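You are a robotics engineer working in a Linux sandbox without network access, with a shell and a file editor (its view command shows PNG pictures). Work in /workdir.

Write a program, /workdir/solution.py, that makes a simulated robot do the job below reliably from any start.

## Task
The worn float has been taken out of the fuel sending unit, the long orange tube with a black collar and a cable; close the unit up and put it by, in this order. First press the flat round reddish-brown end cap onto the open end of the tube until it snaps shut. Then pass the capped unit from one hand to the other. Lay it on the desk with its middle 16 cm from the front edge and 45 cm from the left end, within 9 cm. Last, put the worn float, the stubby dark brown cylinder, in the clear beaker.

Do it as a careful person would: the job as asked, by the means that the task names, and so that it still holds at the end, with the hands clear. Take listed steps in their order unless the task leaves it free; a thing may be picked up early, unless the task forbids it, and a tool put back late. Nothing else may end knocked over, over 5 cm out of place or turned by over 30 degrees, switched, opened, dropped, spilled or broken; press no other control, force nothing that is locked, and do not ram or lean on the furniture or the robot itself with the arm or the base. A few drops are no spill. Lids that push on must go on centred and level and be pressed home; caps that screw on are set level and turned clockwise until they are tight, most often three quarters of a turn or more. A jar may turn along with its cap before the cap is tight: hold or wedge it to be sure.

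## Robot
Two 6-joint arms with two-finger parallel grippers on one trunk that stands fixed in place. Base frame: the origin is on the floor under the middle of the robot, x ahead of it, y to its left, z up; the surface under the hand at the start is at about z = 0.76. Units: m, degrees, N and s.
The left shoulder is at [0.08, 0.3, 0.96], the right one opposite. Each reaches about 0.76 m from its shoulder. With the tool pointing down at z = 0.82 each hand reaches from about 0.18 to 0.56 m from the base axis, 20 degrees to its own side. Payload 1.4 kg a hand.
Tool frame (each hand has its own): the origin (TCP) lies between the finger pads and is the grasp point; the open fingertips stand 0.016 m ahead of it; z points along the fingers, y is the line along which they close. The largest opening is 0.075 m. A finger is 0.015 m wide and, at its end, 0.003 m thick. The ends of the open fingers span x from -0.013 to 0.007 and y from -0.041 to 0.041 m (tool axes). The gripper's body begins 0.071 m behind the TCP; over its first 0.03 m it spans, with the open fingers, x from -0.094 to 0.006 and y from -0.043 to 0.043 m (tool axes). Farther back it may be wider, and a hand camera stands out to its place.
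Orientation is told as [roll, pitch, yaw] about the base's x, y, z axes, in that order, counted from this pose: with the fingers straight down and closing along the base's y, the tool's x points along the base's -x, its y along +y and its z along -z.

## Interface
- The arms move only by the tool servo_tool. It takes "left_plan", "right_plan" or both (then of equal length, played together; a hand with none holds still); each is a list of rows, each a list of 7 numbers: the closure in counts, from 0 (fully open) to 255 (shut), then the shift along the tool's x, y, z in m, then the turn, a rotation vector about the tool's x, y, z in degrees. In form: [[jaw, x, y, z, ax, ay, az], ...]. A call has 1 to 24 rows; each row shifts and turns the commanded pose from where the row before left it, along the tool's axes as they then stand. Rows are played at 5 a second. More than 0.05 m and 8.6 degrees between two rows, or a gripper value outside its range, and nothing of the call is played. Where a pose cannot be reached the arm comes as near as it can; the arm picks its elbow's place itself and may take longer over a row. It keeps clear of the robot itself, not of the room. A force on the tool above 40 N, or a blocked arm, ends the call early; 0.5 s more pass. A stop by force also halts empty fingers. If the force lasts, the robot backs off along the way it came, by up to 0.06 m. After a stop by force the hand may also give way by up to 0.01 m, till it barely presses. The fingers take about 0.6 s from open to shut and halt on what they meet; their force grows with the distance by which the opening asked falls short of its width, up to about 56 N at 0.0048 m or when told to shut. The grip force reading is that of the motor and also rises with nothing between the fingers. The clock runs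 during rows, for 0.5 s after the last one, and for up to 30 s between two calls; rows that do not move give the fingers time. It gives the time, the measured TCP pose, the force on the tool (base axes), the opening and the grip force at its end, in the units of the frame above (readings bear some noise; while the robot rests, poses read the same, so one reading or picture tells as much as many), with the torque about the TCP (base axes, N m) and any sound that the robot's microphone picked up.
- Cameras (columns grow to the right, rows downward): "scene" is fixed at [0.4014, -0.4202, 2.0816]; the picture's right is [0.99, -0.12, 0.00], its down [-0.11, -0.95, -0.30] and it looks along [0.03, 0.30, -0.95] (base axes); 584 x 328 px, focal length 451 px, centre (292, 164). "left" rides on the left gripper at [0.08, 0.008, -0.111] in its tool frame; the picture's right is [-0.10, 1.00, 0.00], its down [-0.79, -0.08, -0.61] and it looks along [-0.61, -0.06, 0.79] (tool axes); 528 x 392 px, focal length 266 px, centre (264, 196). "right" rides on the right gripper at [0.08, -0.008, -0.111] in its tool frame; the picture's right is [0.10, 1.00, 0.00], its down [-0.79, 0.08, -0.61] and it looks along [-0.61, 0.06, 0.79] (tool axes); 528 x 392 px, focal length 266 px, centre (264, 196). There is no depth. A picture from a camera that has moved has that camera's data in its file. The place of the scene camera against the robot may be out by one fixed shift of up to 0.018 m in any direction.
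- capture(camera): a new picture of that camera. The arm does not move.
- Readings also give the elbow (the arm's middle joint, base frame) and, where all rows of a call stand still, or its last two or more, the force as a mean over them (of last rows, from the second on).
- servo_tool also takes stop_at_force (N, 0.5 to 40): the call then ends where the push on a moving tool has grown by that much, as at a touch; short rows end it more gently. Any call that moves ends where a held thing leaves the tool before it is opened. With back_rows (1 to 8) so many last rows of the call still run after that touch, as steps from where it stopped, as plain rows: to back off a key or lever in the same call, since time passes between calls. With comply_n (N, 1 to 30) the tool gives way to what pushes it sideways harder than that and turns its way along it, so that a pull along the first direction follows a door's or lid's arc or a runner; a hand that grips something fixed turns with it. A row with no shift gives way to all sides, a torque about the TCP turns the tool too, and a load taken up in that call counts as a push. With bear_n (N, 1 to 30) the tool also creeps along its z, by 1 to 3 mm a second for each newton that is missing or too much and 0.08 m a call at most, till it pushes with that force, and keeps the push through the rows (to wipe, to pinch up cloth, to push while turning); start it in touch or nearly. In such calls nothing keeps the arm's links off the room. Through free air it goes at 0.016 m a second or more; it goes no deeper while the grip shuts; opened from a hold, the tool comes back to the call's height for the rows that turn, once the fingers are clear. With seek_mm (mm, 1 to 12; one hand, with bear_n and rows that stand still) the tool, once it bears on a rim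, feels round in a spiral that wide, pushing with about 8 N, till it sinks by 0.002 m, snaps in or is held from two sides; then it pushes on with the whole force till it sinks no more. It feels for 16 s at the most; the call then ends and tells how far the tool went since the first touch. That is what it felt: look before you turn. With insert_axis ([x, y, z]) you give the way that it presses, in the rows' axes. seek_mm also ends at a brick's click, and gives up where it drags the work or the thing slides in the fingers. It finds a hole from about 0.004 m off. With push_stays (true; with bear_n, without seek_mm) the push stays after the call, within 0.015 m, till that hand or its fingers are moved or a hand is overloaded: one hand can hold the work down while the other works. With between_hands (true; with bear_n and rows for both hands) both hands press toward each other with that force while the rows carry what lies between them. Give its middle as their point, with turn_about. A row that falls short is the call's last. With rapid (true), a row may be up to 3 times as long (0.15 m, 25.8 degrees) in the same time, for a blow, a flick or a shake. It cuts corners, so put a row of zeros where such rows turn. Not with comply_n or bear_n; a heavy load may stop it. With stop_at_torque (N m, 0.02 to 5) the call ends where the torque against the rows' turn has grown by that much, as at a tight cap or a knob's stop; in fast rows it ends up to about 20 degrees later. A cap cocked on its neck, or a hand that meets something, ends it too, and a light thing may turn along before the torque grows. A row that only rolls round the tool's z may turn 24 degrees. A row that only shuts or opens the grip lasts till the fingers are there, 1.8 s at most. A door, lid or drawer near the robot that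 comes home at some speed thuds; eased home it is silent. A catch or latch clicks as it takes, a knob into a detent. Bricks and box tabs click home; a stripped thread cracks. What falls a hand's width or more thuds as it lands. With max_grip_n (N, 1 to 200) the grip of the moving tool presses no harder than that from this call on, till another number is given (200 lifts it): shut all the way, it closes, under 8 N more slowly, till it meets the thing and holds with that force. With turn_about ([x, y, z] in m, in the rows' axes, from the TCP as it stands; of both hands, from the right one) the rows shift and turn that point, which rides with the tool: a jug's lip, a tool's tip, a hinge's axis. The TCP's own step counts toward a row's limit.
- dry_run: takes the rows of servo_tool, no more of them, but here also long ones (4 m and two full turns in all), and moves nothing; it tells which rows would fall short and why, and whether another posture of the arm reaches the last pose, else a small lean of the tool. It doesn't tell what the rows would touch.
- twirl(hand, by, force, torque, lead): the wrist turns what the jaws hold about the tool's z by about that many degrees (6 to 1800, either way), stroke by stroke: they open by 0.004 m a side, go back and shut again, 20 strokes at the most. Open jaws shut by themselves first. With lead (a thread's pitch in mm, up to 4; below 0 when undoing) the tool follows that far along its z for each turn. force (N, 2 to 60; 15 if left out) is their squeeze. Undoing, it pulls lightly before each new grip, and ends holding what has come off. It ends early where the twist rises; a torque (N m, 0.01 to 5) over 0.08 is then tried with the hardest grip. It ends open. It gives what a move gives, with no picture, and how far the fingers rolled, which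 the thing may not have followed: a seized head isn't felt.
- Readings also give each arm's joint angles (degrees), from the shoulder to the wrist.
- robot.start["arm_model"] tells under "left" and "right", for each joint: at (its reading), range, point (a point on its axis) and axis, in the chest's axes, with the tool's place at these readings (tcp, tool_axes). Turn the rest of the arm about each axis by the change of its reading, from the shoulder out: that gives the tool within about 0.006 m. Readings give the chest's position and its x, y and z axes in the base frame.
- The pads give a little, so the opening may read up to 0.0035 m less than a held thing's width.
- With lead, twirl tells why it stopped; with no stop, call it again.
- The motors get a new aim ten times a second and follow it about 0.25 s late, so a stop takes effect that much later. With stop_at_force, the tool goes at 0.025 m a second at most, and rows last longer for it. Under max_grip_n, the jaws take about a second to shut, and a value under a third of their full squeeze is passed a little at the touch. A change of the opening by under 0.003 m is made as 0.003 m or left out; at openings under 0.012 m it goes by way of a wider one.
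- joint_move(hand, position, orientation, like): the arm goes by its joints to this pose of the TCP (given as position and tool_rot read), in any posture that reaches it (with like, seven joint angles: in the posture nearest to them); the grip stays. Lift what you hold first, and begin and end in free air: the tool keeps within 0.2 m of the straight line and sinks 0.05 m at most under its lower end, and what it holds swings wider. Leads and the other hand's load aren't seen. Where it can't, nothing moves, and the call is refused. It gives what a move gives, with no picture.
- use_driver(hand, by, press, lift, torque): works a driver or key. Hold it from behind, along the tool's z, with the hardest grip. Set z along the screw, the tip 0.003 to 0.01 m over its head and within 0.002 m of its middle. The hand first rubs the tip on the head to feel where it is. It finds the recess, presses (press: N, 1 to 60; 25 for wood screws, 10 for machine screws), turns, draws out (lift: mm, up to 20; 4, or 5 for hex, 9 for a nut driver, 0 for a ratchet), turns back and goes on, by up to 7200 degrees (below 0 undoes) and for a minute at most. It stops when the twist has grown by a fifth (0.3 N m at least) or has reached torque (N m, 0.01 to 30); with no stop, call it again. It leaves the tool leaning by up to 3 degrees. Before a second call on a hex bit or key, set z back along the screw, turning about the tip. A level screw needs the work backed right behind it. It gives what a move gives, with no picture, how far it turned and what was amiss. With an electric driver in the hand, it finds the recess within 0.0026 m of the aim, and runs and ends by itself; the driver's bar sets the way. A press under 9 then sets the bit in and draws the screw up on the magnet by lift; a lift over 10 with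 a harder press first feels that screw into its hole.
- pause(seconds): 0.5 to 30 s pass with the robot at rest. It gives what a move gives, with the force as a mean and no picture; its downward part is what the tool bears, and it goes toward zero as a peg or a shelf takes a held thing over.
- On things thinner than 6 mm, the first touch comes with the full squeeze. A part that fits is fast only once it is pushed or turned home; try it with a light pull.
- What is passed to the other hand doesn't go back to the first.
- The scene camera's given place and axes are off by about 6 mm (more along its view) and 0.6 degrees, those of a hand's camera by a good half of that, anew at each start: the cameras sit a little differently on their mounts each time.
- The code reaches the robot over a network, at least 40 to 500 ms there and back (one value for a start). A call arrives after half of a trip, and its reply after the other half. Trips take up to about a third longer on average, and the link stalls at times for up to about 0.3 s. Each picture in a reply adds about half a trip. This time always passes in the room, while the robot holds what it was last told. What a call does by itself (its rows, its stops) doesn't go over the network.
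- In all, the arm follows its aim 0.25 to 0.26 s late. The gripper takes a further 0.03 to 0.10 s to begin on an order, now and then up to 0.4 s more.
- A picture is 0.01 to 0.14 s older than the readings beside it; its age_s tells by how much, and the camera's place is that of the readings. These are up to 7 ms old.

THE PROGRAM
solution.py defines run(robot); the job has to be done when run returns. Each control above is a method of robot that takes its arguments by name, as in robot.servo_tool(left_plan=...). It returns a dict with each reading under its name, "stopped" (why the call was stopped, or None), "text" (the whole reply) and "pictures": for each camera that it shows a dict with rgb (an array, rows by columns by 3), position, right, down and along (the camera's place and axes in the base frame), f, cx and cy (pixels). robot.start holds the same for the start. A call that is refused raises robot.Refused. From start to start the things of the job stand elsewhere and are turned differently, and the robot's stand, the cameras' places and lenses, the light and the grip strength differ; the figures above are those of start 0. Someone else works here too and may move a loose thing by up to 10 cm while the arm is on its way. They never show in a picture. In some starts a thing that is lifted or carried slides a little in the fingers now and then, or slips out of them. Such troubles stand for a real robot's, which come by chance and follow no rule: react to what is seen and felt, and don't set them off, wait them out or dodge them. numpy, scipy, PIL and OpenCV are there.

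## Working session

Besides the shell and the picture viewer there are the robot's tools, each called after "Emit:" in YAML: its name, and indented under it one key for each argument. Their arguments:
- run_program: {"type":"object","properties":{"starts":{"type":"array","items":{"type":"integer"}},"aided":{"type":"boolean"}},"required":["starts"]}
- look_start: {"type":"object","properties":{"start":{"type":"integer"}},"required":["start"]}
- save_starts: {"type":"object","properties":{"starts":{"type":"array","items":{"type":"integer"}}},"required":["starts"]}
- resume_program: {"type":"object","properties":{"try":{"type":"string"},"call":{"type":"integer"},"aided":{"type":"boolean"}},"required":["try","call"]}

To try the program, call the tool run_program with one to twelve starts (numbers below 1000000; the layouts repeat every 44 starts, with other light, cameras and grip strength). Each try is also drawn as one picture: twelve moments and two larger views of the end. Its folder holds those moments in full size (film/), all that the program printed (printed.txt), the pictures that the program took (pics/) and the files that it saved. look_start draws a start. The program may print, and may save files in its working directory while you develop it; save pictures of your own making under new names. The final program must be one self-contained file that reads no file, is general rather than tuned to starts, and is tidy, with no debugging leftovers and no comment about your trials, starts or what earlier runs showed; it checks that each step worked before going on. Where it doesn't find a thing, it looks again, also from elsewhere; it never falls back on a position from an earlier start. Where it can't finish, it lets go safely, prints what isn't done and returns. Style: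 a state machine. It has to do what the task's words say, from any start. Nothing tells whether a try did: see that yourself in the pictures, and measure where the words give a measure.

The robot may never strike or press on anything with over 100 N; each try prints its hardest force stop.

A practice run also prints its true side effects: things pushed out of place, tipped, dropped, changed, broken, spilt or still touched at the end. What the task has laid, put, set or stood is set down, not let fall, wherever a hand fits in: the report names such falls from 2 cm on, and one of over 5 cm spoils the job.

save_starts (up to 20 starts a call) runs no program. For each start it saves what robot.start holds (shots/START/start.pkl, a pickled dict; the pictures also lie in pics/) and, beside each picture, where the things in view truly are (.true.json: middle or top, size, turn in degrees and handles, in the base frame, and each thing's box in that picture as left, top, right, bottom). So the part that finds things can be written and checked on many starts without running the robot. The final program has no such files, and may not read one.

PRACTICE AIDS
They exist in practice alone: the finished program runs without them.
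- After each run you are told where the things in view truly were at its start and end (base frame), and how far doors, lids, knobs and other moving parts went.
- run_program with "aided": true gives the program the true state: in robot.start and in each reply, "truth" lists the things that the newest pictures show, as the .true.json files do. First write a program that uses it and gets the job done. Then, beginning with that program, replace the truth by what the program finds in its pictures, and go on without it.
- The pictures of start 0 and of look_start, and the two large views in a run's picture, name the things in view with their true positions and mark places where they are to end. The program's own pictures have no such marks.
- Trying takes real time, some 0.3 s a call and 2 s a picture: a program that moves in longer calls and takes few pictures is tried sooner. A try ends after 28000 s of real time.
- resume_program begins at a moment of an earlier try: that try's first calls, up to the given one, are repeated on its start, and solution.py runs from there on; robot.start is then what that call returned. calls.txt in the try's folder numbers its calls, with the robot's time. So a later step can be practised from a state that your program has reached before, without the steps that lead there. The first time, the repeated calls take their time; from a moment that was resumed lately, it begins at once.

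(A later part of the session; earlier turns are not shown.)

View /workdir/v/z.png

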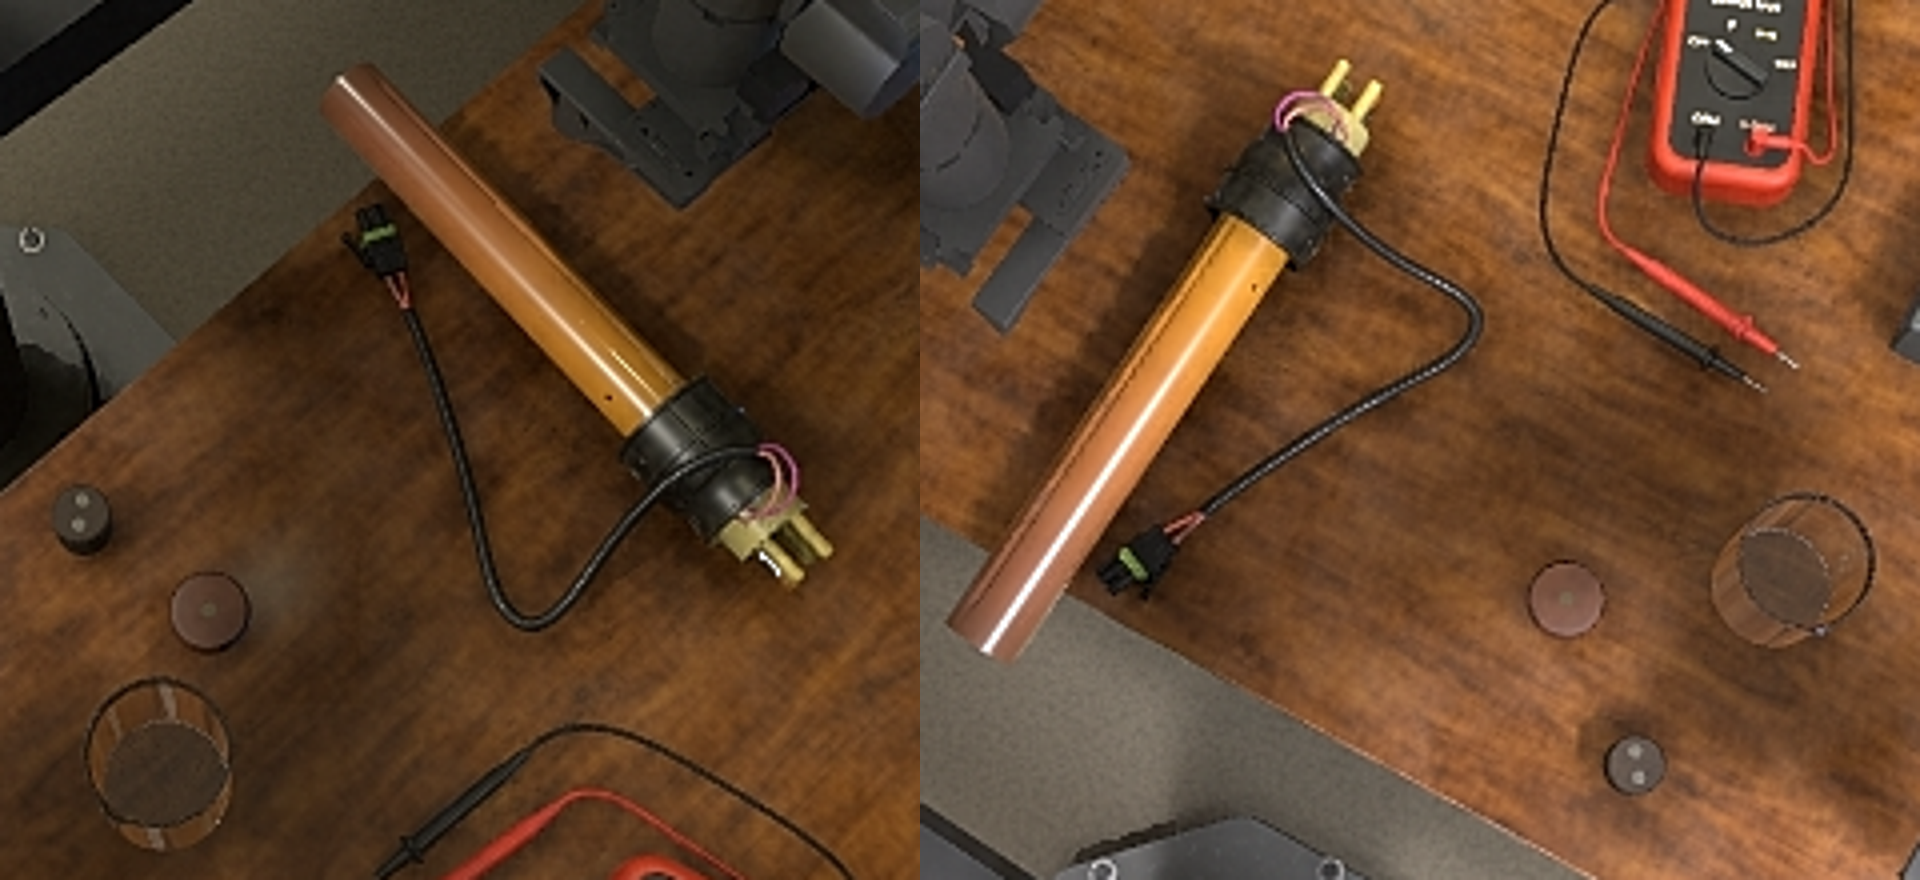

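```bash
cd /workdir; cat > dev/kin.py <<'E'
import numpy as np
from scipy.spatial.transform import Rotation
DOWN = np.diag([-1.0, 1.0, -1.0])
def rot(v): return Rotation.from_rotvec(v).as_matrix()
def rotvec(R): return Rotation.from_matrix(R).as_rotvec()
def from_rpy(r): return Rotation.from_euler('xyz', r, degrees=True).as_matrix() @ DOWN
def to_rpy(R): return Rotation.from_matrix(R @ DOWN.T).as_euler('xyz', degrees=True)
def unit(v):
    v=np.asarray(v,float); return v/np.linalg.norm(v)
def rod(a,t):
    K=np.array([[0,-a[2],a[1]],[a[2],0,-a[0]],[-a[1],a[0],0]])
    return np.eye(3)+np.sin(t)*K+(1-np.cos(t))*K@K
class Chain:
    USED=[0,1,3,4,5,6]
    def __init__(s,start,side):
        m=start['arm_model'][side]; C=np.array(start['chest axes']).T; c=np.array(start['chest position'])
        s.q0=np.radians(m['at'])[s.USED]; s.lim=np.radians(m['range'])[s.USED]
        s.pt=np.array(m['point'])[s.USED]@C.T+c; s.ax=np.array([unit(C@a) for a in np.array(m['axis'])[s.USED]])
        s.p0=C@m['tcp']+c; s.R0=C@np.array(m['tool_axes']).T
    def fk(s,q,full=False):
        R=np.eye(3);t=np.zeros(3);P=[];A=[]
        for p,a,d in zip(s.pt,s.ax,q-s.q0):
            P.append(R@p+t);A.append(R@a)
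            Q=rod(a,d); t=t+R@(p-Q@p); R=R@Q
        p=R@s.p0+t; R=R@s.R0
        if full:
            P=np.array(P);A=np.array(A)
            return p,R,np.vstack([np.cross(A,p-P).T,A.T]),P
        return p,R
    def ik(s,p,R,q,it=60):
        q=q.copy()
        for _ in range(it):
            pp,RR,J,_=s.fk(q,True)
            e=np.r_[p-pp,0.2*rotvec(R@RR.T)]; J=J*np.array([1,1,1,.2,.2,.2])[:,None]
            if np.linalg.norm(e)<1e-4: break
            dq=np.linalg.solve(J.T@J+1e-5*np.eye(6),J.T@e); dq*=min(1,0.4/np.abs(dq).max())
            q=np.clip(q+dq,s.lim[:,0],s.lim[:,1])
        return q,np.linalg.norm(e)
E
cd dev; python3 - <<'E'
from kin import *
import pickle
np.set_printoptions(precision=3,suppress=True,linewidth=200)
d0=pickle.load(open('../shots/0/start.pkl','rb')); d=pickle.load(open('../shots/21/start.pkl','rb'))
for side in('left','right'):
    c=Chain(d0,side); q=np.radians(d[side+'_joint angles'])[c.USED]
    p,R=c.fk(q); print(p,to_rpy(R),d[side+'_position'],d[side+'_tool_rot'])
    print(Chain(d,side).R0, from_rpy(d[side+'_tool_rot']))
    pic=d['pictures'][side]; R=from_rpy(d[side+'_tool_rot'])
    print(R.T@(pic['position']-d[side+'_position']),R.T@pic['right'],R.T@pic['down'],R.T@pic['along'])
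for s in range(6):
    d=pickle.load(open(f'../shots/{s}/start.pkl','rb'))
    side='right';pic=d['pictures'][side]; R=from_rpy(d[side+'_tool_rot'])
    print(1000*R.T@(pic['position']-d[side+'_position']),R.T@pic['right'],R.T@pic['down'],R.T@pic['along'])
E
```

```text
[0.24  0.312 0.873] [ 11.937 -37.512 -18.995] [0.2402, 0.3121, 0.8729] [11.9, -37.5, -19.0]
[[-0.75   0.199  0.631]
 [ 0.258  0.966  0.002]
 [-0.609  0.164 -0.776]] [[-0.75   0.2    0.63 ]
 [ 0.258  0.966  0.001]
 [-0.609  0.164 -0.776]]
[ 0.081  0.008 -0.111] [-0.096  0.995 -0.002] [-0.787 -0.077 -0.612] [-0.61  -0.058  0.791]
[ 0.241 -0.312  0.873] [-12.363 -37.382  19.862] [0.2409, -0.3126, 0.8739] [-12.4, -37.5, 19.8]
[[-0.747 -0.209  0.632]
 [-0.269  0.963  0.   ]
 [-0.608 -0.17  -0.775]] [[-0.746 -0.208  0.632]
 [-0.269  0.963 -0.001]
 [-0.609 -0.17  -0.775]]
[ 0.08  -0.008 -0.111] [ 0.099  0.995 -0.001] [-0.787  0.077 -0.612] [-0.609  0.061  0.791]
[  80.602   -8.236 -111.165] [ 0.097  0.995 -0.   ] [-0.786  0.076 -0.613] [-0.61   0.059  0.79 ]
[  80.127   -8.29  -111.037] [0.098 0.995 0.   ] [-0.786  0.077 -0.613] [-0.61  0.06  0.79]
[  80.181   -8.446 -111.318] [ 0.097  0.995 -0.001] [-0.788  0.076 -0.611] [-0.608  0.06   0.791]
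[  79.912   -8.524 -111.242] [ 0.098  0.995 -0.003] [-0.788  0.076 -0.611] [-0.608  0.062  0.792]
[  80.516   -8.384 -111.061] [0.097 0.995 0.001] [-0.787  0.077 -0.612] [-0.609  0.059  0.791]
[  80.603   -8.365 -111.285] [0.097 0.995 0.   ] [-0.788  0.077 -0.611] [-0.608  0.059  0.792]
```

```bash
cd /workdir; cat > dev/exp_base.py <<'E'
import pickle
np.set_printoptions(precision=4,suppress=True,linewidth=200)
LOG=[]
def frame(z,x):
    z=unit(z); x=unit(np.asarray(x,float)-z*(z@np.asarray(x,float))); return np.column_stack([x,np.cross(z,x),z])
class Rig:
    def __init__(s,robot):
        s.r=robot; s.last=dict(robot.start); s.cmd={h:s.pose(h) for h in('left','right')}
        s.jaw={h:(0 if s.last[h+'_grip_width']>0.07 else 255) for h in('left','right')}
        LOG.append(('start',None,robot.start))
    def pose(s,h): return np.array(s.last[h+'_position']),from_rpy(s.last[h+'_tool_rot'])
    def call(s,name,**k):
        o=getattr(s.r,name)(**k); s.last.update(o); LOG.append((name,k,o)); return o
    def show(s,h,tag=''):
        p,R=s.pose(h); c,C=s.cmd[h]; L=s.last
        print(f"{tag} t={L['clock']} {h} p={p} dp={(p-c)*1000} dR={np.degrees(rotvec(R@C.T))} F={L[h+'_contact_force']} T={L[h+'_torque']} w={L[h+'_grip_width']} g={L[h+'_finger_force']} q={L[h+'_joint angles']} stop={L['stopped']} pics={list(L.get('pictures',{}))}")
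    def move(s,h,p=None,R=None,jaw=None,step=0.03,turn=7,hold=0,tag='',**k):
        c,C=s.cmd[h]; p=c if p is None else np.array(p,float); R=C if R is None else R
        if jaw is not None: s.jaw[h]=jaw
        w=rotvec(C.T@R); n=int(max(1,np.ceil(np.linalg.norm(p-c)/step),np.ceil(np.degrees(np.linalg.norm(w))/turn)))
        rows=[[s.jaw[h],*map(float,(C@rot(w*i/n)).T@(p-c)/n),*map(float,np.degrees(w/n))] for i in range(n)]+[[s.jaw[h],0,0,0,0,0,0]]*hold
        for i in range(0,len(rows),24):
            o=s.call('servo_tool',**{h+'_plan':rows[i:i+24]},**k)
            if o['stopped']: break
        s.cmd[h]=(p,R); s.show(h,tag)
        if o['stopped']: print(o['text']); s.cmd[h]=s.pose(h)
        return o
    def cap(s,c): return s.call('capture',camera=c)
def truth(o):
    t=o['truth']; t=t['things'] if isinstance(t,dict) else t
    return {x['name']:x for x in t}
def run(robot):
    try: main(robot)
    finally: pickle.dump(LOG,open('log.pkl','wb'))
E
cat > dev/e1.py <<'E'
def main(robot):
    g=Rig(robot); print(type(robot.start['truth'])); T=truth(robot.start)
    cap=np.array(T['sender end cap']['centre'])
    o=g.move('right',tag='zero'); print(o['text']); print(o.keys())
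    g.move('right',tag='zero')
    g.move('right',g.cmd['right'][0]+[0,0,0.08],tag='up')
    g.move('right',cap+[0,0,0.15],DOWN,tag='over'); o=g.cap('right'); print(o['text'],o.keys())
    g.move('right',cap+[0,0,0.04],DOWN,tag='low'); g.cap('right')
    g.move('right',cap+[-0.04,0,0.04],from_rpy([0,-35,0]),tag='tilt'); g.cap('right')
    g.move('right',cap+[-0.10,0,0.03],from_rpy([0,-40,0]),tag='tilt'); g.cap('right'); g.cap('scene')
    g.move('right',cap+[-0.10,0,0.15],from_rpy([0,0,0]),tag='up')
    t=T['fuel sending unit']; a=np.radians(t['yaw']-27); ax=np.array([np.cos(a),np.sin(a),0]); end=np.array(t['centre'])+0.19*ax
    print(end)
    g.move('left',g.cmd['left'][0]+[0,0,0.03])
    g.move('left',end+[0,0,0.07],DOWN,tag='end'); g.cap('left')
    g.move('left',end+[-0.02,0,0.05],from_rpy([0,-25,0]),tag='end'); g.cap('left')
    g.move('left',end+[-0.03,0,0.0],from_rpy([0,-35,0]),tag='end'); g.cap('left'); g.cap('scene')
    print(robot.dry_run(left_plan=[[0,0,0,-0.3,0,0,0]])['text'])
E
cat dev/kin.py dev/exp_base.py dev/e1.py > solution.py
```

```text
(no output)
```

Emit:
run_program:
  starts: [0]
  aided: true

```text
start 0: the program ran to its end; ended at 21 s after 22 calls; force stops 0; side effects: none; picture: runs/005_start0/film.png
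truly, at the start (base frame, m): fuel sending unit middle [0.51, 0.187, 0.794], turned -166.0 degrees; desk front top [0.438, -0.315, 0.76], turned -97.0 degrees; old sender float middle [0.344, -0.159, 0.775], turned 79.0 degrees; lab beaker middle [0.477, -0.319, 0.807], turned -64.0 degrees; sender connector middle [0.409, 0.159, 0.767], turned 60.0 degrees; connector latch middle [0.391, 0.151, 0.767], turned to -0.0 degrees (shut 0.0, open 14.0); sender end cap middle [0.467, -0.067, 0.765], turned -97.0 degrees; sender cable middle [0.561, 0.098, 0.782]; fuse holder cap middle [0.682, -0.315, 0.821], turned -97.0 degrees; tester switch middle [0.686, -0.275, 0.814], turned to -10.0 degrees (shut -10.0, open 10.0); fuel gauge tester middle [0.716, -0.267, 0.795], turned -97.0 degrees; fuse dish middle [0.689, -0.41, 0.77], turned -97.0 degrees; smoked five amp fuse middle [0.686, -0.432, 0.767], turned -97.0 degrees; test probe middle [0.631, -0.074, 0.768], turned 101.0 degrees; test probe middle [0.656, -0.085, 0.768], turned 97.0 degrees; tester battery middle [0.764, -0.227, 0.796], turned -97.0 degrees
truly, at the end (base frame, m): fuel sending unit middle [0.51, 0.187, 0.794], turned -166.0 degrees; desk front top [0.438, -0.315, 0.76], turned -97.0 degrees; old sender float middle [0.344, -0.159, 0.775], turned 79.0 degrees; lab beaker middle [0.477, -0.319, 0.807], turned -64.0 degrees; connector latch middle [0.391, 0.151, 0.767], turned to -0.0 degrees (shut 0.0, open 14.0); sender connector middle [0.409, 0.159, 0.767], turned 60.0 degrees; sender end cap middle [0.467, -0.067, 0.765], turned -97.0 degrees; sender cable middle [0.561, 0.098, 0.782]; test probe middle [0.631, -0.074, 0.768], turned 101.0 degrees; test probe middle [0.656, -0.085,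 0.768], turned 97.0 degrees; keyboard tray middle [0.541, -0.206, 0.648], slid to 0.0 (shut 0.0, open 0.28); tester switch middle [0.686, -0.275, 0.814], turned to -10.0 degrees (shut -10.0, open 10.0); black lead plug middle [0.732, -0.045, 0.797], turned -77.0 degrees; fuse holder cap middle [0.682, -0.315, 0.821], turned -97.0 degrees; fuel gauge tester middle [0.716, -0.267, 0.795], turned -97.0 degrees; tester battery middle [0.764, -0.227, 0.796], turned -97.0 degrees
truly, parts that move: connector latch turns from 0 (shut) to 14 (open) degrees: -0 at the start, -0 to -0 on the way, -0 at the end; tester switch turns from -10 (shut) to 10 (open) degrees: -10 at the start, -10 to -10 on the way, -10 at the end; multimeter dial turns from 0 (shut) to 135 (open) degrees: 0 at the start, 0 to 0 on the way, 0 at the end; keyboard tray slides from 0 (shut) to 280 (open) mm: 0 at the start, 0 to 0 on the way, 0 at the end
top=None pics=[]
up t=3.0 right p=[ 0.3962 -0.3028  0.9582] dp=[-0.1  0.2 -5.9] dR=[-0.0016  0.9     0.    ] F=[3.0, -0.9, -1.5] T=[0.02, -0.06, 0.02] w=0.0751 g=0.0 q=[-0.2, 25.3, 0.0, 78.8, 77.1, 90.4, -0.3] stop=None pics=[]
over t=5.6 right p=[ 0.4583 -0.0955  0.9181] dp=[ -8.7 -28.5   3.1] dR=[ 0.2    -0.3     0.0005] F=[-5.4, -2.9, -1.3] T=[-0.04, -0.02, 0.01] w=0.0751 g=0.2 q=[24.8, 55.9, 0.0, 36.3, 87.5, 89.9, 24.8] stop=None pics=[]
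taken dict_keys(['stopped', 'text', 'taken', 'truth', 'pictures'])
low t=7.4 right p=[ 0.4617 -0.093   0.8171] dp=[ -5.3 -26.   12.1] dR=[ 0.7    -1.4     0.0086] F=[0.2, 0.6, 2.5] T=[0.02, 0.08, 0.0] w=0.0751 g=0.1 q=[24.9, 55.6, 0.0, 59.8, 63.1, 90.0, 24.9] stop=None pics=[]
tilt t=9.5 right p=[ 0.4196 -0.094   0.8047] dp=[ -7.4 -27.   -0.3] dR=[0.0818 0.1001 0.2573] F=[5.7, 4.1, -1.3] T=[0.0, 0.17, 0.08] w=0.0751 g=0.0 q=[34.3, 26.4, 0.0, 118.6, 5.1, 108.6, 29.1] stop=None pics=[]
tilt t=11.1 right p=[ 0.359  -0.0964  0.7951] dp=[ -8.  -29.4   0.1] dR=[-0.0782  0.6999  0.1362] F=[4.5, 2.2, -2.2] T=[-0.04, 0.09, 0.11] w=0.0751 g=0.1 q=[41.8, 19.1, 0.0, 135.2, -5.7, 114.9, 34.5] stop=None pics=[]
up t=13.7 right p=[ 0.3553 -0.0947  0.919 ] dp=[-11.7 -27.7   4. ] dR=[-0.2024 -0.8995 -0.3016] F=[-7.8, -4.0, -1.7] T=[-0.01, -0.04, -0.03] w=0.0751 g=0.1 q=[31.5, 27.9, 0.0, 83.5, 67.9, 90.7, 31.8] stop=None pics=[]
[0.3249 0.2297 0.794 ]
 t=14.8 left p=[0.3935 0.3043 0.9086] dp=[-3.3  1.1 -6.4] dR=[-0.0007  0.8     0.1   ] F=[-4.8, -0.5, -2.7] T=[-0.02, -0.05, 0.04] w=0.0751 g=0.2 q=[-0.5, 25.5, 0.0, 89.7, 65.6, 90.4, -0.4] stop=None pics=[]
end t=16.4 left p=[0.3252 0.2304 0.862 ] dp=[ 0.3303  0.6593 -2.    ] dR=[ 0.0014  0.4    -0.4   ] F=[5.0, -0.2, -0.3] T=[0.02, 0.05, -0.08] w=0.0751 g=0.1 q=[12.7, 16.0, 0.0, 114.1, 50.3, 89.9, 12.3] stop=None pics=[]
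end t=18.2 left p=[0.3053 0.2291 0.8432] dp=[ 0.4303 -0.6407 -0.8   ] dR=[-0.3629  0.6003 -0.2671] F=[4.2, -0.4, 0.3] T=[0.02, 0.05, -0.07] w=0.0751 g=0.1 q=[17.8, -6.6, 0.0, 144.5, 18.7, 96.9, 16.3] stop=None pics=[]
end t=19.6 left p=[0.3005 0.2287 0.8159] dp=[ 5.6303 -1.0407 21.9   ] dR=[-0.5027  3.8    -0.3277] F=[0.8, -0.1, 2.3] T=[-0.02, 0.11, -0.07] w=0.0751 g=0.1 q=[19.9, -7.1, 0.0, 155.3, 1.9, 99.6, 17.2] stop=None pics=[]
left hand would fall short: row 1 (row 1: the arm would meet the robot's body; short by 0.215 m and 0.0 degrees; no clear posture reaches the last pose from here; it does with the tool turned by [-13.0, 0.0, -8.0] degrees about the base axes)
```

```bash
cd /workdir/runs/005_start0; ls . pics; cat printed.txt | head -40; cat calls.txt | cut -c1-300; python3 - <<'E'
import pickle
L=pickle.load(open('log.pkl','rb'))
for n,k,o in L[3:6]: print(n,k,o['text'])
print(L[-3][2]['text'])
E
cat > /workdir/dev/mont.py <<'E'
import sys,glob
from PIL import Image,ImageDraw
out=sys.argv[1]; cols=int(sys.argv[2]); fs=sys.argv[3:]
rows=(len(fs)+cols-1)//cols
ims=[Image.open(f).convert('RGB') for f in fs]
w=max(i.width for i in ims);h=max(i.height for i in ims)
W=Image.new('RGB',(w*cols,h*rows))
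for i,(f,im) in enumerate(zip(fs,ims)):
    ImageDraw.Draw(im).text((3,3),'/'.join(f.split('/')[-3:]),fill=(0,255,0))
    W.paste(im,((i%cols)*w,(i//cols)*h))
W.save(out)
E
python3 /workdir/dev/mont.py /workdir/v/m.png 3 $(ls pics/*.png | grep -v 000_)
```

```text
.:
calls.txt
film
film.png
log.pkl
pics
printed.txt
solution.py

pics:
000_left.json
000_left.png
000_right.json
000_right.png
000_scene.json
000_scene.png
006_right.json
006_right.png
008_right.json
008_right.png
010_right.json
010_right.png
013_right.json
013_right.png
014_scene.json
014_scene.png
018_left.json
018_left.png
021_left.json
021_left.png
023_left.json
023_left.png
024_scene.json
024_scene.png
<class 'list'>
zero t=0.8 right p=[ 0.3963 -0.3032  0.8841] dp=[ 0.  -0.2  0. ] dR=[-0.   0.  -0.1] F=[0.9, -0.5, 0.1] T=[-0.03, -0.01, 0.0] w=0.0751 g=0.1 q=[-0.3, 26.8, 0.0, 93.4, 59.9, 90.4, -0.3] stop=None pics=[]
clock: 0.8
left_position: [0.3968, 0.3035, 0.885]
left_tool_rot: [0.4, 0.0, 0.0]
left_contact_force: [-0.8, -0.1, -0.2]
left_mean force: [0.38, -0.17, 0.06]
left_torque: [0.03, 0.02, 0.0]
left_grip_width: 0.0751
left_finger_force: 0.0
left_joint angles: [-0.3, 26.7, 0.0, 93.4, 59.9, 90.4, -0.3]
left_elbow: [0.1981, 0.301, 1.1961]
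right_position: [0.3963, -0.3032, 0.8841]
right_tool_rot: [-0.4, 0.2, 0.0]
right_contact_force: [0.9, -0.5, 0.1]
right_mean force: [-0.13, 0.0, -0.14]
right_torque: [-0.03, -0.01, 0.0]
right_grip_width: 0.0751
right_finger_force: 0.1
right_joint angles: [-0.3, 26.8, 0.0, 93.4, 59.9, 90.4, -0.3]
right_elbow: [0.1988, -0.3011, 1.196]
right joints allow a turn about the tool's z of: [120.0, -120.0]
chest position: [0.0001, -0.0, 0.9598]
chest axes: [[1.0, 0.0, 0.0], [0.0, 1.0, 0.0], [0.0, 0.0, 1.0]]
dict_keys(['stopped', 'text', 'clock', 'left_position', 'left_tool_rot', 'left_contact_force', 'left_mean force', 'left_torque', 'left_grip_width', 'left_finger_force', 'left_joint angles', 'left_elbow', 'right_position', 'right_tool_rot', 'right_contact_force', 'right_mean force', 'right_torque', 'right_grip_width', 'right_finger_force', 'right_joint angles', 'right_elbow', "right joints allow a turn about the tool's z of", 'chest position', 'chest axes', 'truth', 'pictures'])
zero t=1.7 right p=[ 0.3963 -0.3032  0.8841] dp=[ 0.  -0.2  0. ] dR=[-0.   0.  -0.1] F=[0.0, -0.2, 0.4] T=[-0.01, 0.0, 0.02] w=0.0751 g=0.1 q=[-0.3, 26.8, 0.0, 93.4, 59.9, 90.4, -0.3] stop=None pics=[]
up t=3.0 right p=[ 0.3962 -0.3028  0.9582] dp=[-0.1  0.2 -5.9] dR=[-0.0016  0.9     0.    ] F=[3.0, -0.9, -1.5] T=[0.02, -0.06, 0.02] w=0.0751 g=0.0 q=[-0.2, 25.3, 0.0, 78.8, 77.1, 90.4, -0.3] stop=None pics=[]
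over t=5.6 right p=[ 0.4583 -0.0955  0.9181] dp=[ -8.7 -28.5   3.1] dR=[ 0.2    -0.3     0.0005] F=[-5.4, -2.9, -1.3] T=[-0.04, -0.02, 0.01] w=0.0751 g=0.2 q=[24.8, 55.9, 0.0, 36.3, 87.5, 89.9, 24.8] stop=None pics=[]
taken dict_keys(['stopped', 'text', 'taken', 'truth', 'pictures'])
low t=7.4 right p=[ 0.4617 -0.093   0.8171] dp=[ -5.3 -26.   12.1] dR=[ 0.7    -1.4     0.0086] F=[0.2, 0.6, 2.5] T=[0.02, 0.08, 0.0] w=0.0751 g=0.1 q=[24.9, 55.6, 0.0, 59.8, 63.1, 90.0, 24.9] stop=None pics=[]
tilt t=9.5 right p=[ 0.4196 -0.094   0.8047] dp=[ -7.4 -27.   -0.3] dR=[0.0818 0.1001 0.2573] F=[5.7, 4.1, -1.3] T=[0.0, 0.17, 0.08] w=0.0751 g=0.0 q=[34.3, 26.4, 0.0, 118.6, 5.1, 108.6, 29.1] stop=None pics=[]
tilt t=11.1 right p=[ 0.359  -0.0964  0.7951] dp=[ -8.  -29.4   0.1] dR=[-0.0782  0.6999  0.1362] F=[4.5, 2.2, -2.2] T=[-0.04, 0.09, 0.11] w=0.0751 g=0.1 q=[41.8, 19.1, 0.0, 135.2, -5.7, 114.9, 34.5] stop=None pics=[]
up t=13.7 right p=[ 0.3553 -0.0947  0.919 ] dp=[-11.7 -27.7   4. ] dR=[-0.2024 -0.8995 -0.3016] F=[-7.8, -4.0, -1.7] T=[-0.01, -0.04, -0.03] w=0.0751 g=0.1 q=[31.5, 27.9, 0.0, 83.5, 67.9, 90.7, 31.8] stop=None pics=[]
[0.3249 0.2297 0.794 ]
 t=14.8 left p=[0.3935 0.3043 0.9086] dp=[-3.3  1.1 -6.4] dR=[-0.0007  0.8     0.1   ] F=[-4.8, -0.5, -2.7] T=[-0.02, -0.05, 0.04] w=0.0751 g=0.2 q=[-0.5, 25.5, 0.0, 89.7, 65.6, 90.4, -0.4] stop=None pics=[]
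end t=16.4 left p=[0.3252 0.2304 0.862 ] dp=[ 0.3303  0.6593 -2.    ] dR=[ 0.0014  0.4    -0.4   ] F=[5.0, -0.2, -0.3] T=[0.02, 0.05, -0.08] w=0.0751 g=0.1 q=[12.7, 16.0, 0.0, 114.1, 50.3, 89.9, 12.3] stop=None pics=[]
end t=18.2 left p=[0.3053 0.2291 0.8432] dp=[ 0.4303 -0.6407 -0.8   ] dR=[-0.3629  0.6003 -0.2671] F=[4.2, -0.4, 0.3] T=[0.02, 0.05, -0.07] w=0.0751 g=0.1 q=[17.8, -6.6, 0.0, 144.5, 18.7, 96.9, 16.3] stop=None pics=[]
end t=19.6 left p=[0.3005 0.2287 0.8159] dp=[ 5.6303 -1.0407 21.9   ] dR=[-0.5027  3.8    -0.3277] F=[0.8, -0.1, 2.3] T=[-0.02, 0.11, -0.07] w=0.0751 g=0.1 q=[19.9, -7.1, 0.0, 155.3, 1.9, 99.6, 17.2] stop=None pics=[]
left hand would fall short: row 1 (row 1: the arm would meet the robot's body; short by 0.215 m and 0.0 degrees; no clear posture reaches the last pose from here; it does with the tool turned by [-13.0, 0.0, -8.0] degrees about the base axes)
1 0.8 s servo_tool
2 1.7 s servo_tool
3 3.0 s servo_tool
4 5.6 s servo_tool
5 5.8 s capture
6 7.4 s servo_tool
7 7.7 s capture
8 9.5 s servo_tool
9 9.7 s capture
10 11.1 s servo_tool
11 11.3 s capture
12 11.6 s capture
13 13.7 s servo_tool
14 14.8 s servo_tool
15 16.4 s servo_tool
16 16.6 s capture
17 18.2 s servo_tool
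18 18.4 s capture
19 19.6 s servo_tool
20 19.8 s capture
21 20.2 s capture
22 20.5 s dry_run
servo_tool {'right_plan': [[0, 9.308403773929948e-05, -0.00018616580708626023, -0.02666585436031069, 0.0, 0.0, 0.0], [0, 9.308403773929948e-05, -0.00018616580708626023, -0.02666585436031069, 0.0, 0.0, 0.0], [0, 9.308403773929948e-05, -0.00018616580708626023, -0.02666585436031069, 0.0, 0.0, 0.0]]} clock: 3.0
left_position: [0.3968, 0.3035, 0.885]
left_tool_rot: [0.4, 0.0, 0.0]
left_contact_force: [-0.3, 0.3, 0.0]
left_torque: [-0.03, 0.03, 0.03]
left_grip_width: 0.0751
left_finger_force: 0.1
left_joint angles: [-0.3, 26.7, 0.0, 93.4, 59.9, 90.4, -0.3]
left_elbow: [0.1981, 0.301, 1.1961]
right_position: [0.3962, -0.3028, 0.9582]
right_tool_rot: [-0.4, 1.1, 0.1]
right_contact_force: [3.0, -0.9, -1.5]
right_torque: [0.02, -0.06, 0.02]
right_grip_width: 0.0751
right_finger_force: 0.0
right_joint angles: [-0.2, 25.3, 0.0, 78.8, 77.1, 90.4, -0.3]
right_elbow: [0.193, -0.3, 1.1989]
right joints allow a turn about the tool's z of: [120.0, -120.0]
chest position: [0.0001, -0.0, 0.9598]
chest axes: [[1.0, 0.0, 0.0], [0.0, 1.0, 0.0], [0.0, 0.0, 1.0]]
servo_tool {'right_plan': [[0, -0.007920305284361143, 0.026245726950782353, 0.0052448411611101834, -0.04446378058099525, -0.022183341308253383, 0.01118862488957538], [0, -0.00791314511563195, 0.026243193620342036, 0.005268273034113455, -0.04446378058099525, -0.022183341308253383, 0.01118862488957538], [0, -0.007905976372264482, 0.02624064070862349, 0.0052917001596750855, -0.04446378058099525, -0.022183341308253383, 0.01118862488957538], [0, -0.007898799059924008, 0.026238068217644205, 0.005315122519281254, -0.04446378058099525, -0.022183341308253383, 0.01118862488957538], [0, -0.007891613184282565, 0.026235476149437147, 0.005338540094421894, -0.04446378058099525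, -0.022183341308253383, 0.01118862488957538], [0, -0.007884418751018956, 0.026232864506050765, 0.005361952866590726, -0.04446378058099525, -0.022183341308253383, 0.01118862488957538], [0, -0.007877215765818749, 0.026230233289548974, 0.005385360817285269, -0.04446378058099525, -0.022183341308253383, 0.01118862488957538], [0, -0.007870004234374272, 0.02622758250201114, 0.0054087639280068454, -0.04446378058099525, -0.022183341308253383, 0.01118862488957538], [0, -0.007862784162384596, 0.02622491214553212, 0.005432162180260608, -0.04446378058099525, -0.022183341308253383, 0.01118862488957538]]} clock: 5.6
left_position: [0.3968, 0.3033, 0.885]
left_tool_rot: [0.4, 0.0, 0.0]
left_contact_force: [-0.8, 0.2, 0.3]
left_torque: [-0.01, 0.03, 0.0]
left_grip_width: 0.0751
left_finger_force: 0.0
left_joint angles: [-0.3, 26.7, 0.0, 93.4, 59.9, 90.4, -0.3]
left_elbow: [0.1989, 0.301, 1.196]
right_position: [0.4583, -0.0955, 0.9181]
right_tool_rot: [0.2, -0.3, 0.0]
right_contact_force: [-5.4, -2.9, -1.3]
right_torque: [-0.04, -0.02, 0.01]
right_grip_width: 0.0751
right_finger_force: 0.2
right_joint angles: [24.8, 55.9, 0.0, 36.3, 87.5, 89.9, 24.8]
right_elbow: [0.2769, -0.2, 1.108]
right hand out of reach, approached as far as the arm can: row 9 (row 9: joint 4 at its end (1 is at the shoulder); short by 0.029 m and 0.0 degrees)
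right joints allow a turn about the tool's z of: [90.0, -10.0]
chest position: [0.0001, -0.0, 0.9598]
chest axes: [[1.0, 0.0, 0.0], [0.0, 1.0, 0.0], [0.0, 0.0, 1.0]]
capture {'camera': 'right'} taken
clock: 19.6
left_position: [0.3005, 0.2287, 0.8159]
left_tool_rot: [-0.6, -31.2, 0.0]
left_contact_force: [0.8, -0.1, 2.3]
left_torque: [-0.02, 0.11, -0.07]
left_grip_width: 0.0751
left_finger_force: 0.1
left_joint angles: [19.9, -7.1, 0.0, 155.3, 1.9, 99.6, 17.2]
left_elbow: [0.0478, 0.304, 1.2221]
left hand out of reach, approached as far as the arm can: row 2 (row 2: the arm would meet the robot's body; short by 0.02 m and 4.0 degrees)
right_position: [0.3555, -0.0944, 0.9191]
right_tool_rot: [-0.2, -1.0, -0.3]
right_contact_force: [-4.3, -1.5, -1.1]
right_torque: [-0.03, -0.05, -0.01]
right_grip_width: 0.0751
right_finger_force: 0.1
right_joint angles: [31.5, 27.9, 0.0, 83.4, 67.9, 90.7, 31.8]
right_elbow: [0.1819, -0.225, 1.1931]
left joints allow a turn about the tool's z of: [150.0, -100.0]
chest position: [0.0001, -0.0, 0.9598]
chest axes: [[1.0, 0.0, 0.0], [0.0, 1.0, 0.0], [0.0, 0.0, 1.0]]
```

View /workdir/v/m.png

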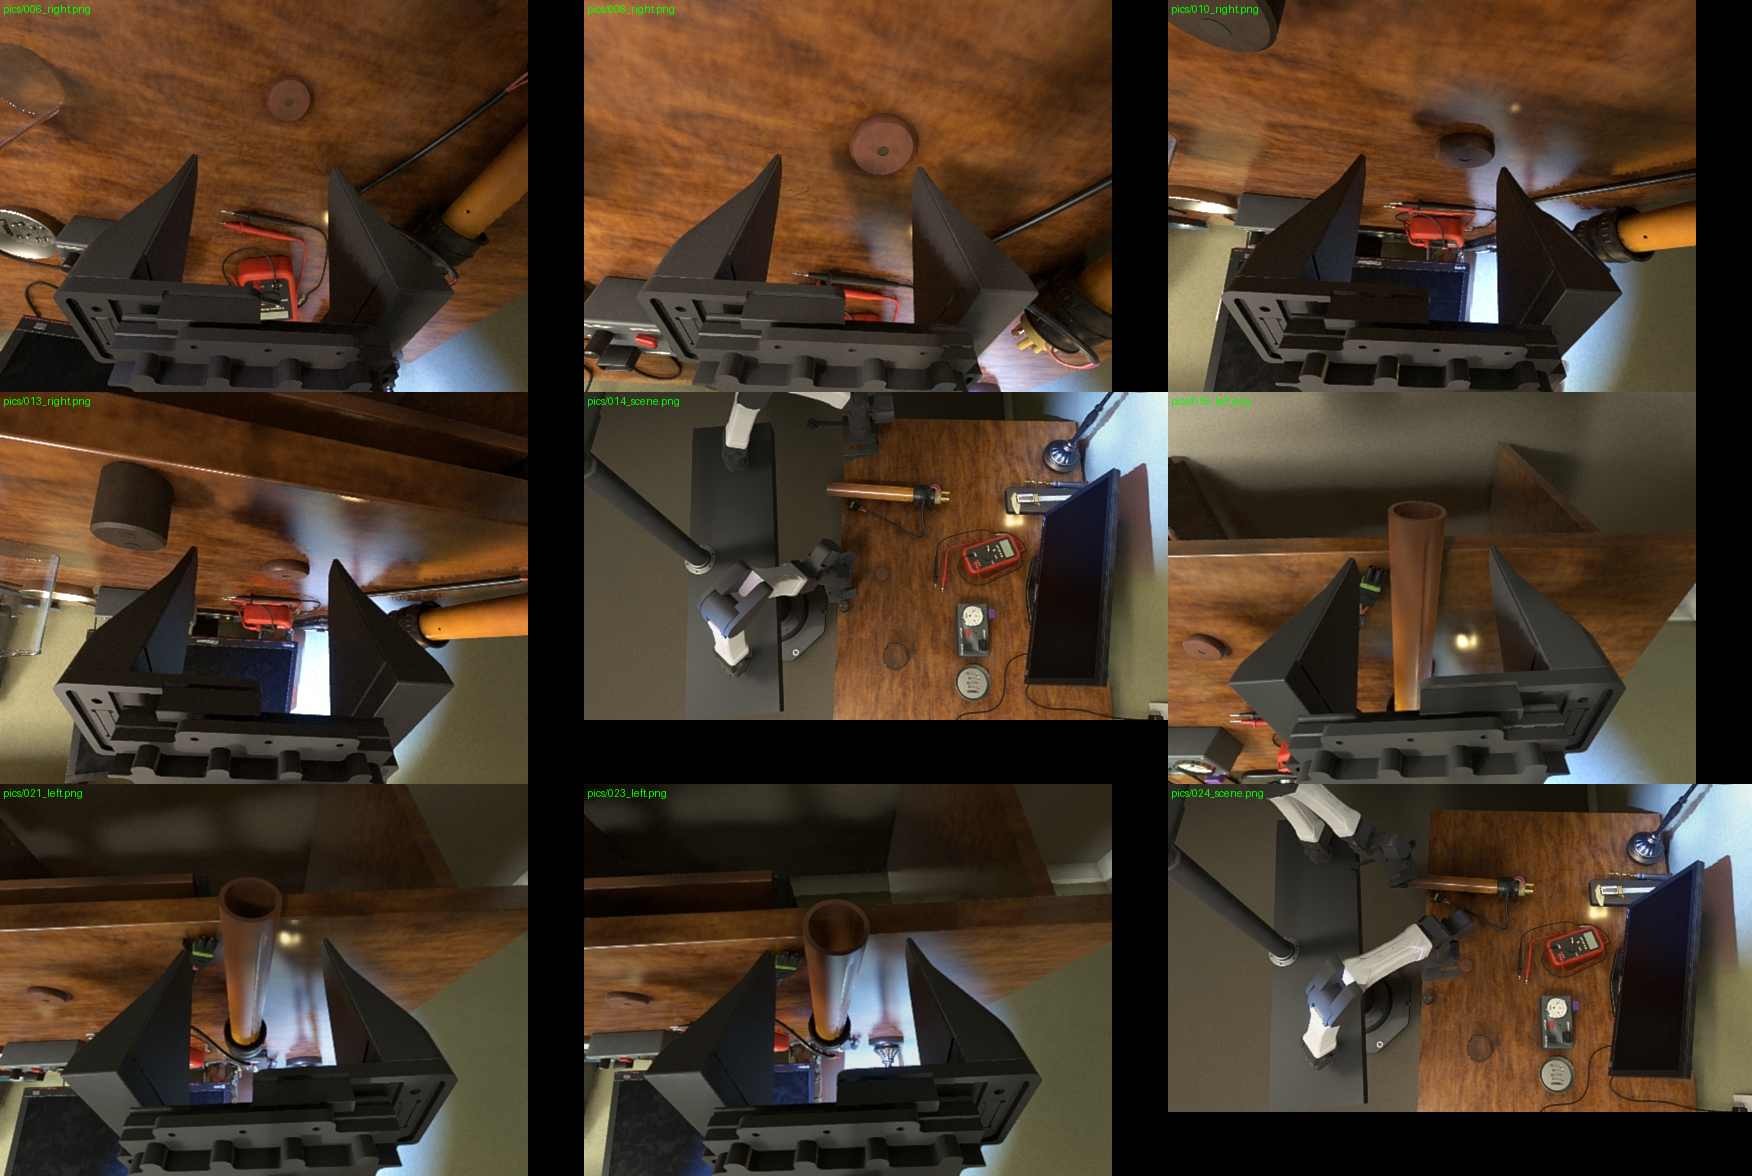

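```bash
cd /workdir/dev; python3 - <<'E'
from kin import *
import pickle,json
np.set_printoptions(precision=1,suppress=True,linewidth=200)
def proj(c,p):
    d=np.array(p)-c['position']; return np.array([c['cx']+c['f']*d@c['right']/(d@c['along']),c['cy']+c['f']*d@c['down']/(d@c['along'])])
L=pickle.load(open('../runs/005_start0/log.pkl','rb'))
for n,k,o in L:
    if n=='capture':
        c=o['pictures'][k['camera']]
        for t in o['truth']:
            if 'box' in t and t['name'] in('sender end cap','old sender float','fuse holder cap'):
                b=t['box']; print(k,t['name'],proj(c,t['centre']),np.array([(b[0]+b[2])/2,(b[1]+b[3])/2])-proj(c,t['centre']),round(np.linalg.norm(t['centre']-c['position']),3))
for s in range(0,60,2):
    d=pickle.load(open(f'../shots/{s}/start.pkl','rb'))
    out=''
    for cam in('scene','left','right'):
        c=d['pictures'][cam]
        for t in json.load(open(f'../shots/{s}/pics/000_{cam}.true.json'))['things']:
            if 'box' in t and t['name'] in('sender end cap','old sender float'):
                b=t['box']
                if min(b)>0 and b[2]<527: out+=f" {cam[0]}:{np.array([(b[0]+b[2])/2,(b[1]+b[3])/2])-proj(c,t['centre'])}"
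    print(s,out)
E
```

```text
0  s:[-2.8 -0.6] s:[-2.  -0.2] r:[ 8.5 -5.6] r:[ 0.6 -6.4]
2  s:[-1.5 -0.2] s:[-1.6  0.2] r:[ -2.  -12.6]
4  s:[-6.2  5.4] s:[-5.9  6.1]
6  s:[ 0.8 -4.4] s:[ 1.4 -4. ] r:[-2.7 -1.7] r:[-14.3  -1. ]
8  s:[ 0.5 -0.2] s:[-0.  0.] r:[3.3 5.1]
10  s:[ 0.4 -1.9] s:[-0.5 -1.8] l:[ 8.7 -8.4] r:[ 3.8 -5.9]
12  s:[ 0.5 -3.7] s:[ 1.4 -2.8] r:[ 4.7 -3.8]
14  s:[-1.7  5.2] s:[-2.3  5.3] r:[-2.4  5. ]
16  s:[ 0.5 -3.2] s:[ 0.3 -4.1] r:[-17.7  -3.2] r:[-27.5  -2. ]
18  s:[-1.5  3.7] s:[-1.7  4. ] r:[-10.6   8.5]
20  s:[6.7 7.4] s:[6.  7.7]
22  s:[-0.3  1.3] s:[-1.2  1.7]
24  s:[3.5 2.3] s:[3.7 1.7]
26  s:[ 1.2 -6. ] s:[ 1.3 -5.3] r:[-4.3 10.9]
28  s:[-3.3  0.9] s:[-2.8 -0.2] r:[-4.2  6.2] r:[-11.1   1.9]
30  s:[-4.7 -2.5] s:[-3.5 -1.6] r:[-2.9  2. ] r:[-7.2 -4. ]
32  s:[-6.2 -1. ]
34  s:[-2.7  3.2] s:[-2.9  3.7] r:[-8.7 -5.8]
36  s:[-0.2 -0.1] s:[-0.5  0.4] r:[-2.3  5.9]
38  s:[-4.3  0.7] s:[-3.6  1.1] r:[10.1 -1.8] r:[ 9.5 -6. ]
40  s:[-0.4  4.8] s:[1. 6.] r:[ 0.1 -0.5] r:[-2.  -3.1]
42  s:[2.2 0.2] s:[3.  0.7]
44  s:[-3.1  1.7] s:[-2.9  2.6] r:[-7.7  1.7] r:[-10.1  -4.1]
46  s:[ 5.2 -0.4] s:[ 4.8 -0.2] r:[-7.4 -6.4]
48  s:[ 0.1 -4.9] s:[ 0.2 -4.6]
50  s:[2.2 1.4] s:[2.6 2.3] r:[-1.3 -1.9] r:[-12.1  -0.3]
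52  s:[-1.5  3.5] s:[-1.5  3.8] r:[0.  5.1]
54  s:[0.3 2.4] s:[-0.   2.7] l:[ 1.8 -7.8] r:[ 7.7 -2.2]
56  s:[0.  0.2] s:[-0.4  0.1] r:[ 5.  -6.5]
58  s:[ 6.9 -0.7] s:[ 7.5 -0.9] r:[1.3 5.2]
```

```bash
cd /workdir/dev; cat > reach.py <<'E'
from kin import *
import pickle
np.set_printoptions(precision=3,suppress=True,linewidth=200)
d0=pickle.load(open('../shots/0/start.pkl','rb'))
CH={s:Chain(d0,s) for s in('left','right')}
def frame(z,x):
    z=unit(z); x=unit(np.asarray(x,float)-z*(z@np.asarray(x,float))); return np.column_stack([x,np.cross(z,x),z])
def t(side,p,R):
    c=CH[side]; q,e=c.ik(np.array(p),R,c.q0,200); return np.degrees(q).round(0),round(e,4)
if __name__=='__main__':
  for a in(45,60,75,90):
    for E in([0.33,0.05,0.95],[0.36,0.08,0.96],[0.32,0.12,0.96]):
        for el in(0,20):
            ar=np.radians(a);e=np.radians(el);u=np.array([-np.cos(ar)*np.cos(e),-np.sin(ar)*np.cos(e),np.sin(e)])
            print(a,E,el,t('left',E-0.2*u,frame(np.cross(np.cross(u,[0,0,-1]),u),u)),t('right',E,frame(-u,[0,0,-1])),t('right',E+0.06*u,frame(-u,[0,0,-1])))
E
python3 reach.py
```

```text
45 [0.33, 0.05, 0.95] 0 (array([10., 43., 52., 85., 90., 55.]), np.float64(0.0)) (array([ 57.,  14., 151., -75., 102.,  -0.]), np.float64(0.0)) (array([ 60.,   4., 165., -79., 105.,  -0.]), np.float64(0.0))
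45 [0.33, 0.05, 0.95] 20 (array([ 6., 56., 50., 86., 75., 49.]), np.float64(0.0)) (array([ 56.,   2., 138., -30., 100.,   4.]), np.float64(0.0)) (array([ 58., -14., 146., -22., 102.,   5.]), np.float64(0.0))
45 [0.36, 0.08, 0.96] 0 (array([ 6., 63., 10., 88., 90., 51.]), np.float64(0.0839)) (array([ 55.,  18., 141., -69., 100.,  -0.]), np.float64(0.0)) (array([ 58.,   8., 155., -73., 103.,  -0.]), np.float64(0.0))
45 [0.36, 0.08, 0.96] 20 (array([ 2., 83.,  2., 88., 75., 45.]), np.float64(0.088)) (array([ 54.,   9., 127., -26.,  99.,   3.]), np.float64(0.0)) (array([ 56.,  -5., 137., -21., 101.,   4.]), np.float64(0.0))
45 [0.32, 0.12, 0.96] 0 (array([ 1., 38., 59., 84., 90., 46.]), np.float64(0.0001)) (array([ 65.,  20., 137., -68., 110.,  -0.]), np.float64(0.0)) (array([ 69.,  11., 151., -72., 114.,  -0.]), np.float64(0.0))
45 [0.32, 0.12, 0.96] 20 (array([-3., 53., 54., 88., 77., 40.]), np.float64(0.0001)) (array([ 63.,  12., 124., -25., 107.,   7.]), np.float64(0.0)) (array([ 67.,  -2., 133., -20., 110.,   8.]), np.float64(0.0))
60 [0.33, 0.05, 0.95] 0 (array([ 6., 27., 77., 75., 90., 66.]), np.float64(0.0)) (array([ 48.,  14., 151., -75.,  78.,  -0.]), np.float64(0.0)) (array([ 45.,   4., 165., -79.,  75.,  -0.]), np.float64(0.0))
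60 [0.33, 0.05, 0.95] 20 (array([ 0., 38., 82., 70., 73., 59.]), np.float64(0.0)) (array([ 49.,   2., 138., -30.,  79.,  -4.]), np.float64(0.0)) (array([ 46., -14., 146., -22.,  77.,  -5.]), np.float64(0.0))
60 [0.36, 0.08, 0.96] 0 (array([ 1., 35., 64., 82., 90., 61.]), np.float64(0.0)) (array([ 47.,  18., 141., -69.,  77.,  -0.]), np.float64(0.0)) (array([ 45.,   9., 154., -73.,  75.,  -0.]), np.float64(0.0))
60 [0.36, 0.08, 0.96] 20 (array([-4., 46., 67., 79., 73., 55.]), np.float64(0.0)) (array([ 48.,   9., 127., -26.,  79.,  -4.]), np.float64(0.0)) (array([ 46.,  -5., 137., -21.,  77.,  -5.]), np.float64(0.0001))
60 [0.32, 0.12, 0.96] 0 (array([-5., 25., 79., 76., 90., 55.]), np.float64(0.0)) (array([ 57.,  19., 139., -68.,  87.,  -0.]), np.float64(0.0)) (array([ 57.,  10., 153., -73.,  87.,  -0.]), np.float64(0.0))
60 [0.32, 0.12, 0.96] 20 (array([-10.,  38.,  81.,  75.,  75.,  49.]), np.float64(0.0)) (array([ 58.,  11., 125., -26.,  88.,  -1.]), np.float64(0.0)) (array([ 57.,  -3., 135., -22.,  87.,  -1.]), np.float64(0.0))
75 [0.33, 0.05, 0.95] 0 (array([ 2., 14., 96., 70., 90., 77.]), np.float64(0.0)) (array([ 40.,  17., 147., -74.,  55.,  -0.]), np.float64(0.0)) (array([ 32.,   9., 158., -78.,  47.,  -0.]), np.float64(0.0))
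75 [0.33, 0.05, 0.95] 20 (array([ -4.,  23., 105.,  58.,  71.,  69.]), np.float64(0.0)) (array([ 42.,   5., 134., -26.,  60., -12.]), np.float64(0.0)) (array([ 36.,  -8., 141., -17.,  54., -15.]), np.float64(0.0))
75 [0.36, 0.08, 0.96] 0 (array([-2., 20., 85., 75., 90., 73.]), np.float64(0.0)) (array([ 41.,  21., 136., -67.,  56.,  -0.]), np.float64(0.0)) (array([ 34.,  13., 148., -71.,  49.,  -0.]), np.float64(0.0))
75 [0.36, 0.08, 0.96] 20 (array([-9., 30., 93., 65., 72., 65.]), np.float64(0.0001)) (array([ 43.,  12., 123., -22.,  60., -12.]), np.float64(0.0001)) (array([ 37.,   0., 131., -16.,  55., -15.]), np.float64(0.0))
75 [0.32, 0.12, 0.96] 0 (array([-10.,  12.,  95.,  72.,  90.,  65.]), np.float64(0.0)) (array([ 50.,  21., 136., -67.,  65.,  -0.]), np.float64(0.0)) (array([ 45.,  12., 149., -72.,  60.,  -0.]), np.float64(0.0))
75 [0.32, 0.12, 0.96] 20 (array([-16.,  24., 102.,  65.,  73.,  57.]), np.float64(0.0)) (array([ 52.,  13., 123., -24.,  68.,  -8.]), np.float64(0.0)) (array([ 48.,  -0., 132., -19.,  64., -10.]), np.float64(0.0001))
90 [0.33, 0.05, 0.95] 0 (array([  1.,  -0., 111.,  69.,  90.,  91.]), np.float64(0.0)) (array([ 34.,  21., 140., -71.,  34.,  -0.]), np.float64(0.0)) (array([ 25.,  17., 147., -74.,  25.,  -0.]), np.float64(0.0001))
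90 [0.33, 0.05, 0.95] 20 (array([ -8.,   8., 125.,  49.,  70.,  82.]), np.float64(0.0)) (array([ 38.,  10., 126., -15.,  42., -24.]), np.float64(0.0)) (array([ 29.,   1., 129.,  -3.,  35., -31.]), np.float64(0.0))
90 [0.36, 0.08, 0.96] 0 (array([ -5.,   6., 102.,  71.,  90.,  85.]), np.float64(0.0)) (array([ 35.,  25., 129., -64.,  35.,  -0.]), np.float64(0.0001)) (array([ 27.,  21., 137., -67.,  27.,  -0.]), np.float64(0.0))
90 [0.36, 0.08, 0.96] 20 (array([-12.,  14., 115.,  55.,  70.,  77.]), np.float64(0.0)) (array([ 39.,  17., 115., -11.,  43., -23.]), np.float64(0.0)) (array([ 31.,   8., 119.,  -2.,  37., -29.]), np.float64(0.0))
90 [0.32, 0.12, 0.96] 0 (array([-14.,  -1., 110.,  71.,  90.,  76.]), np.float64(0.0)) (array([ 44.,  25., 130., -65.,  44.,  -0.]), np.float64(0.0)) (array([ 37.,  19., 140., -68.,  37.,  -0.]), np.float64(0.0))
90 [0.32, 0.12, 0.96] 20 (array([-22.,  10., 121.,  57.,  72.,  67.]), np.float64(0.0)) (array([ 47.,  16., 116., -16.,  50., -18.]), np.float64(0.0)) (array([ 41.,   6., 123., -10.,  44., -22.]), np.float64(0.0))
```

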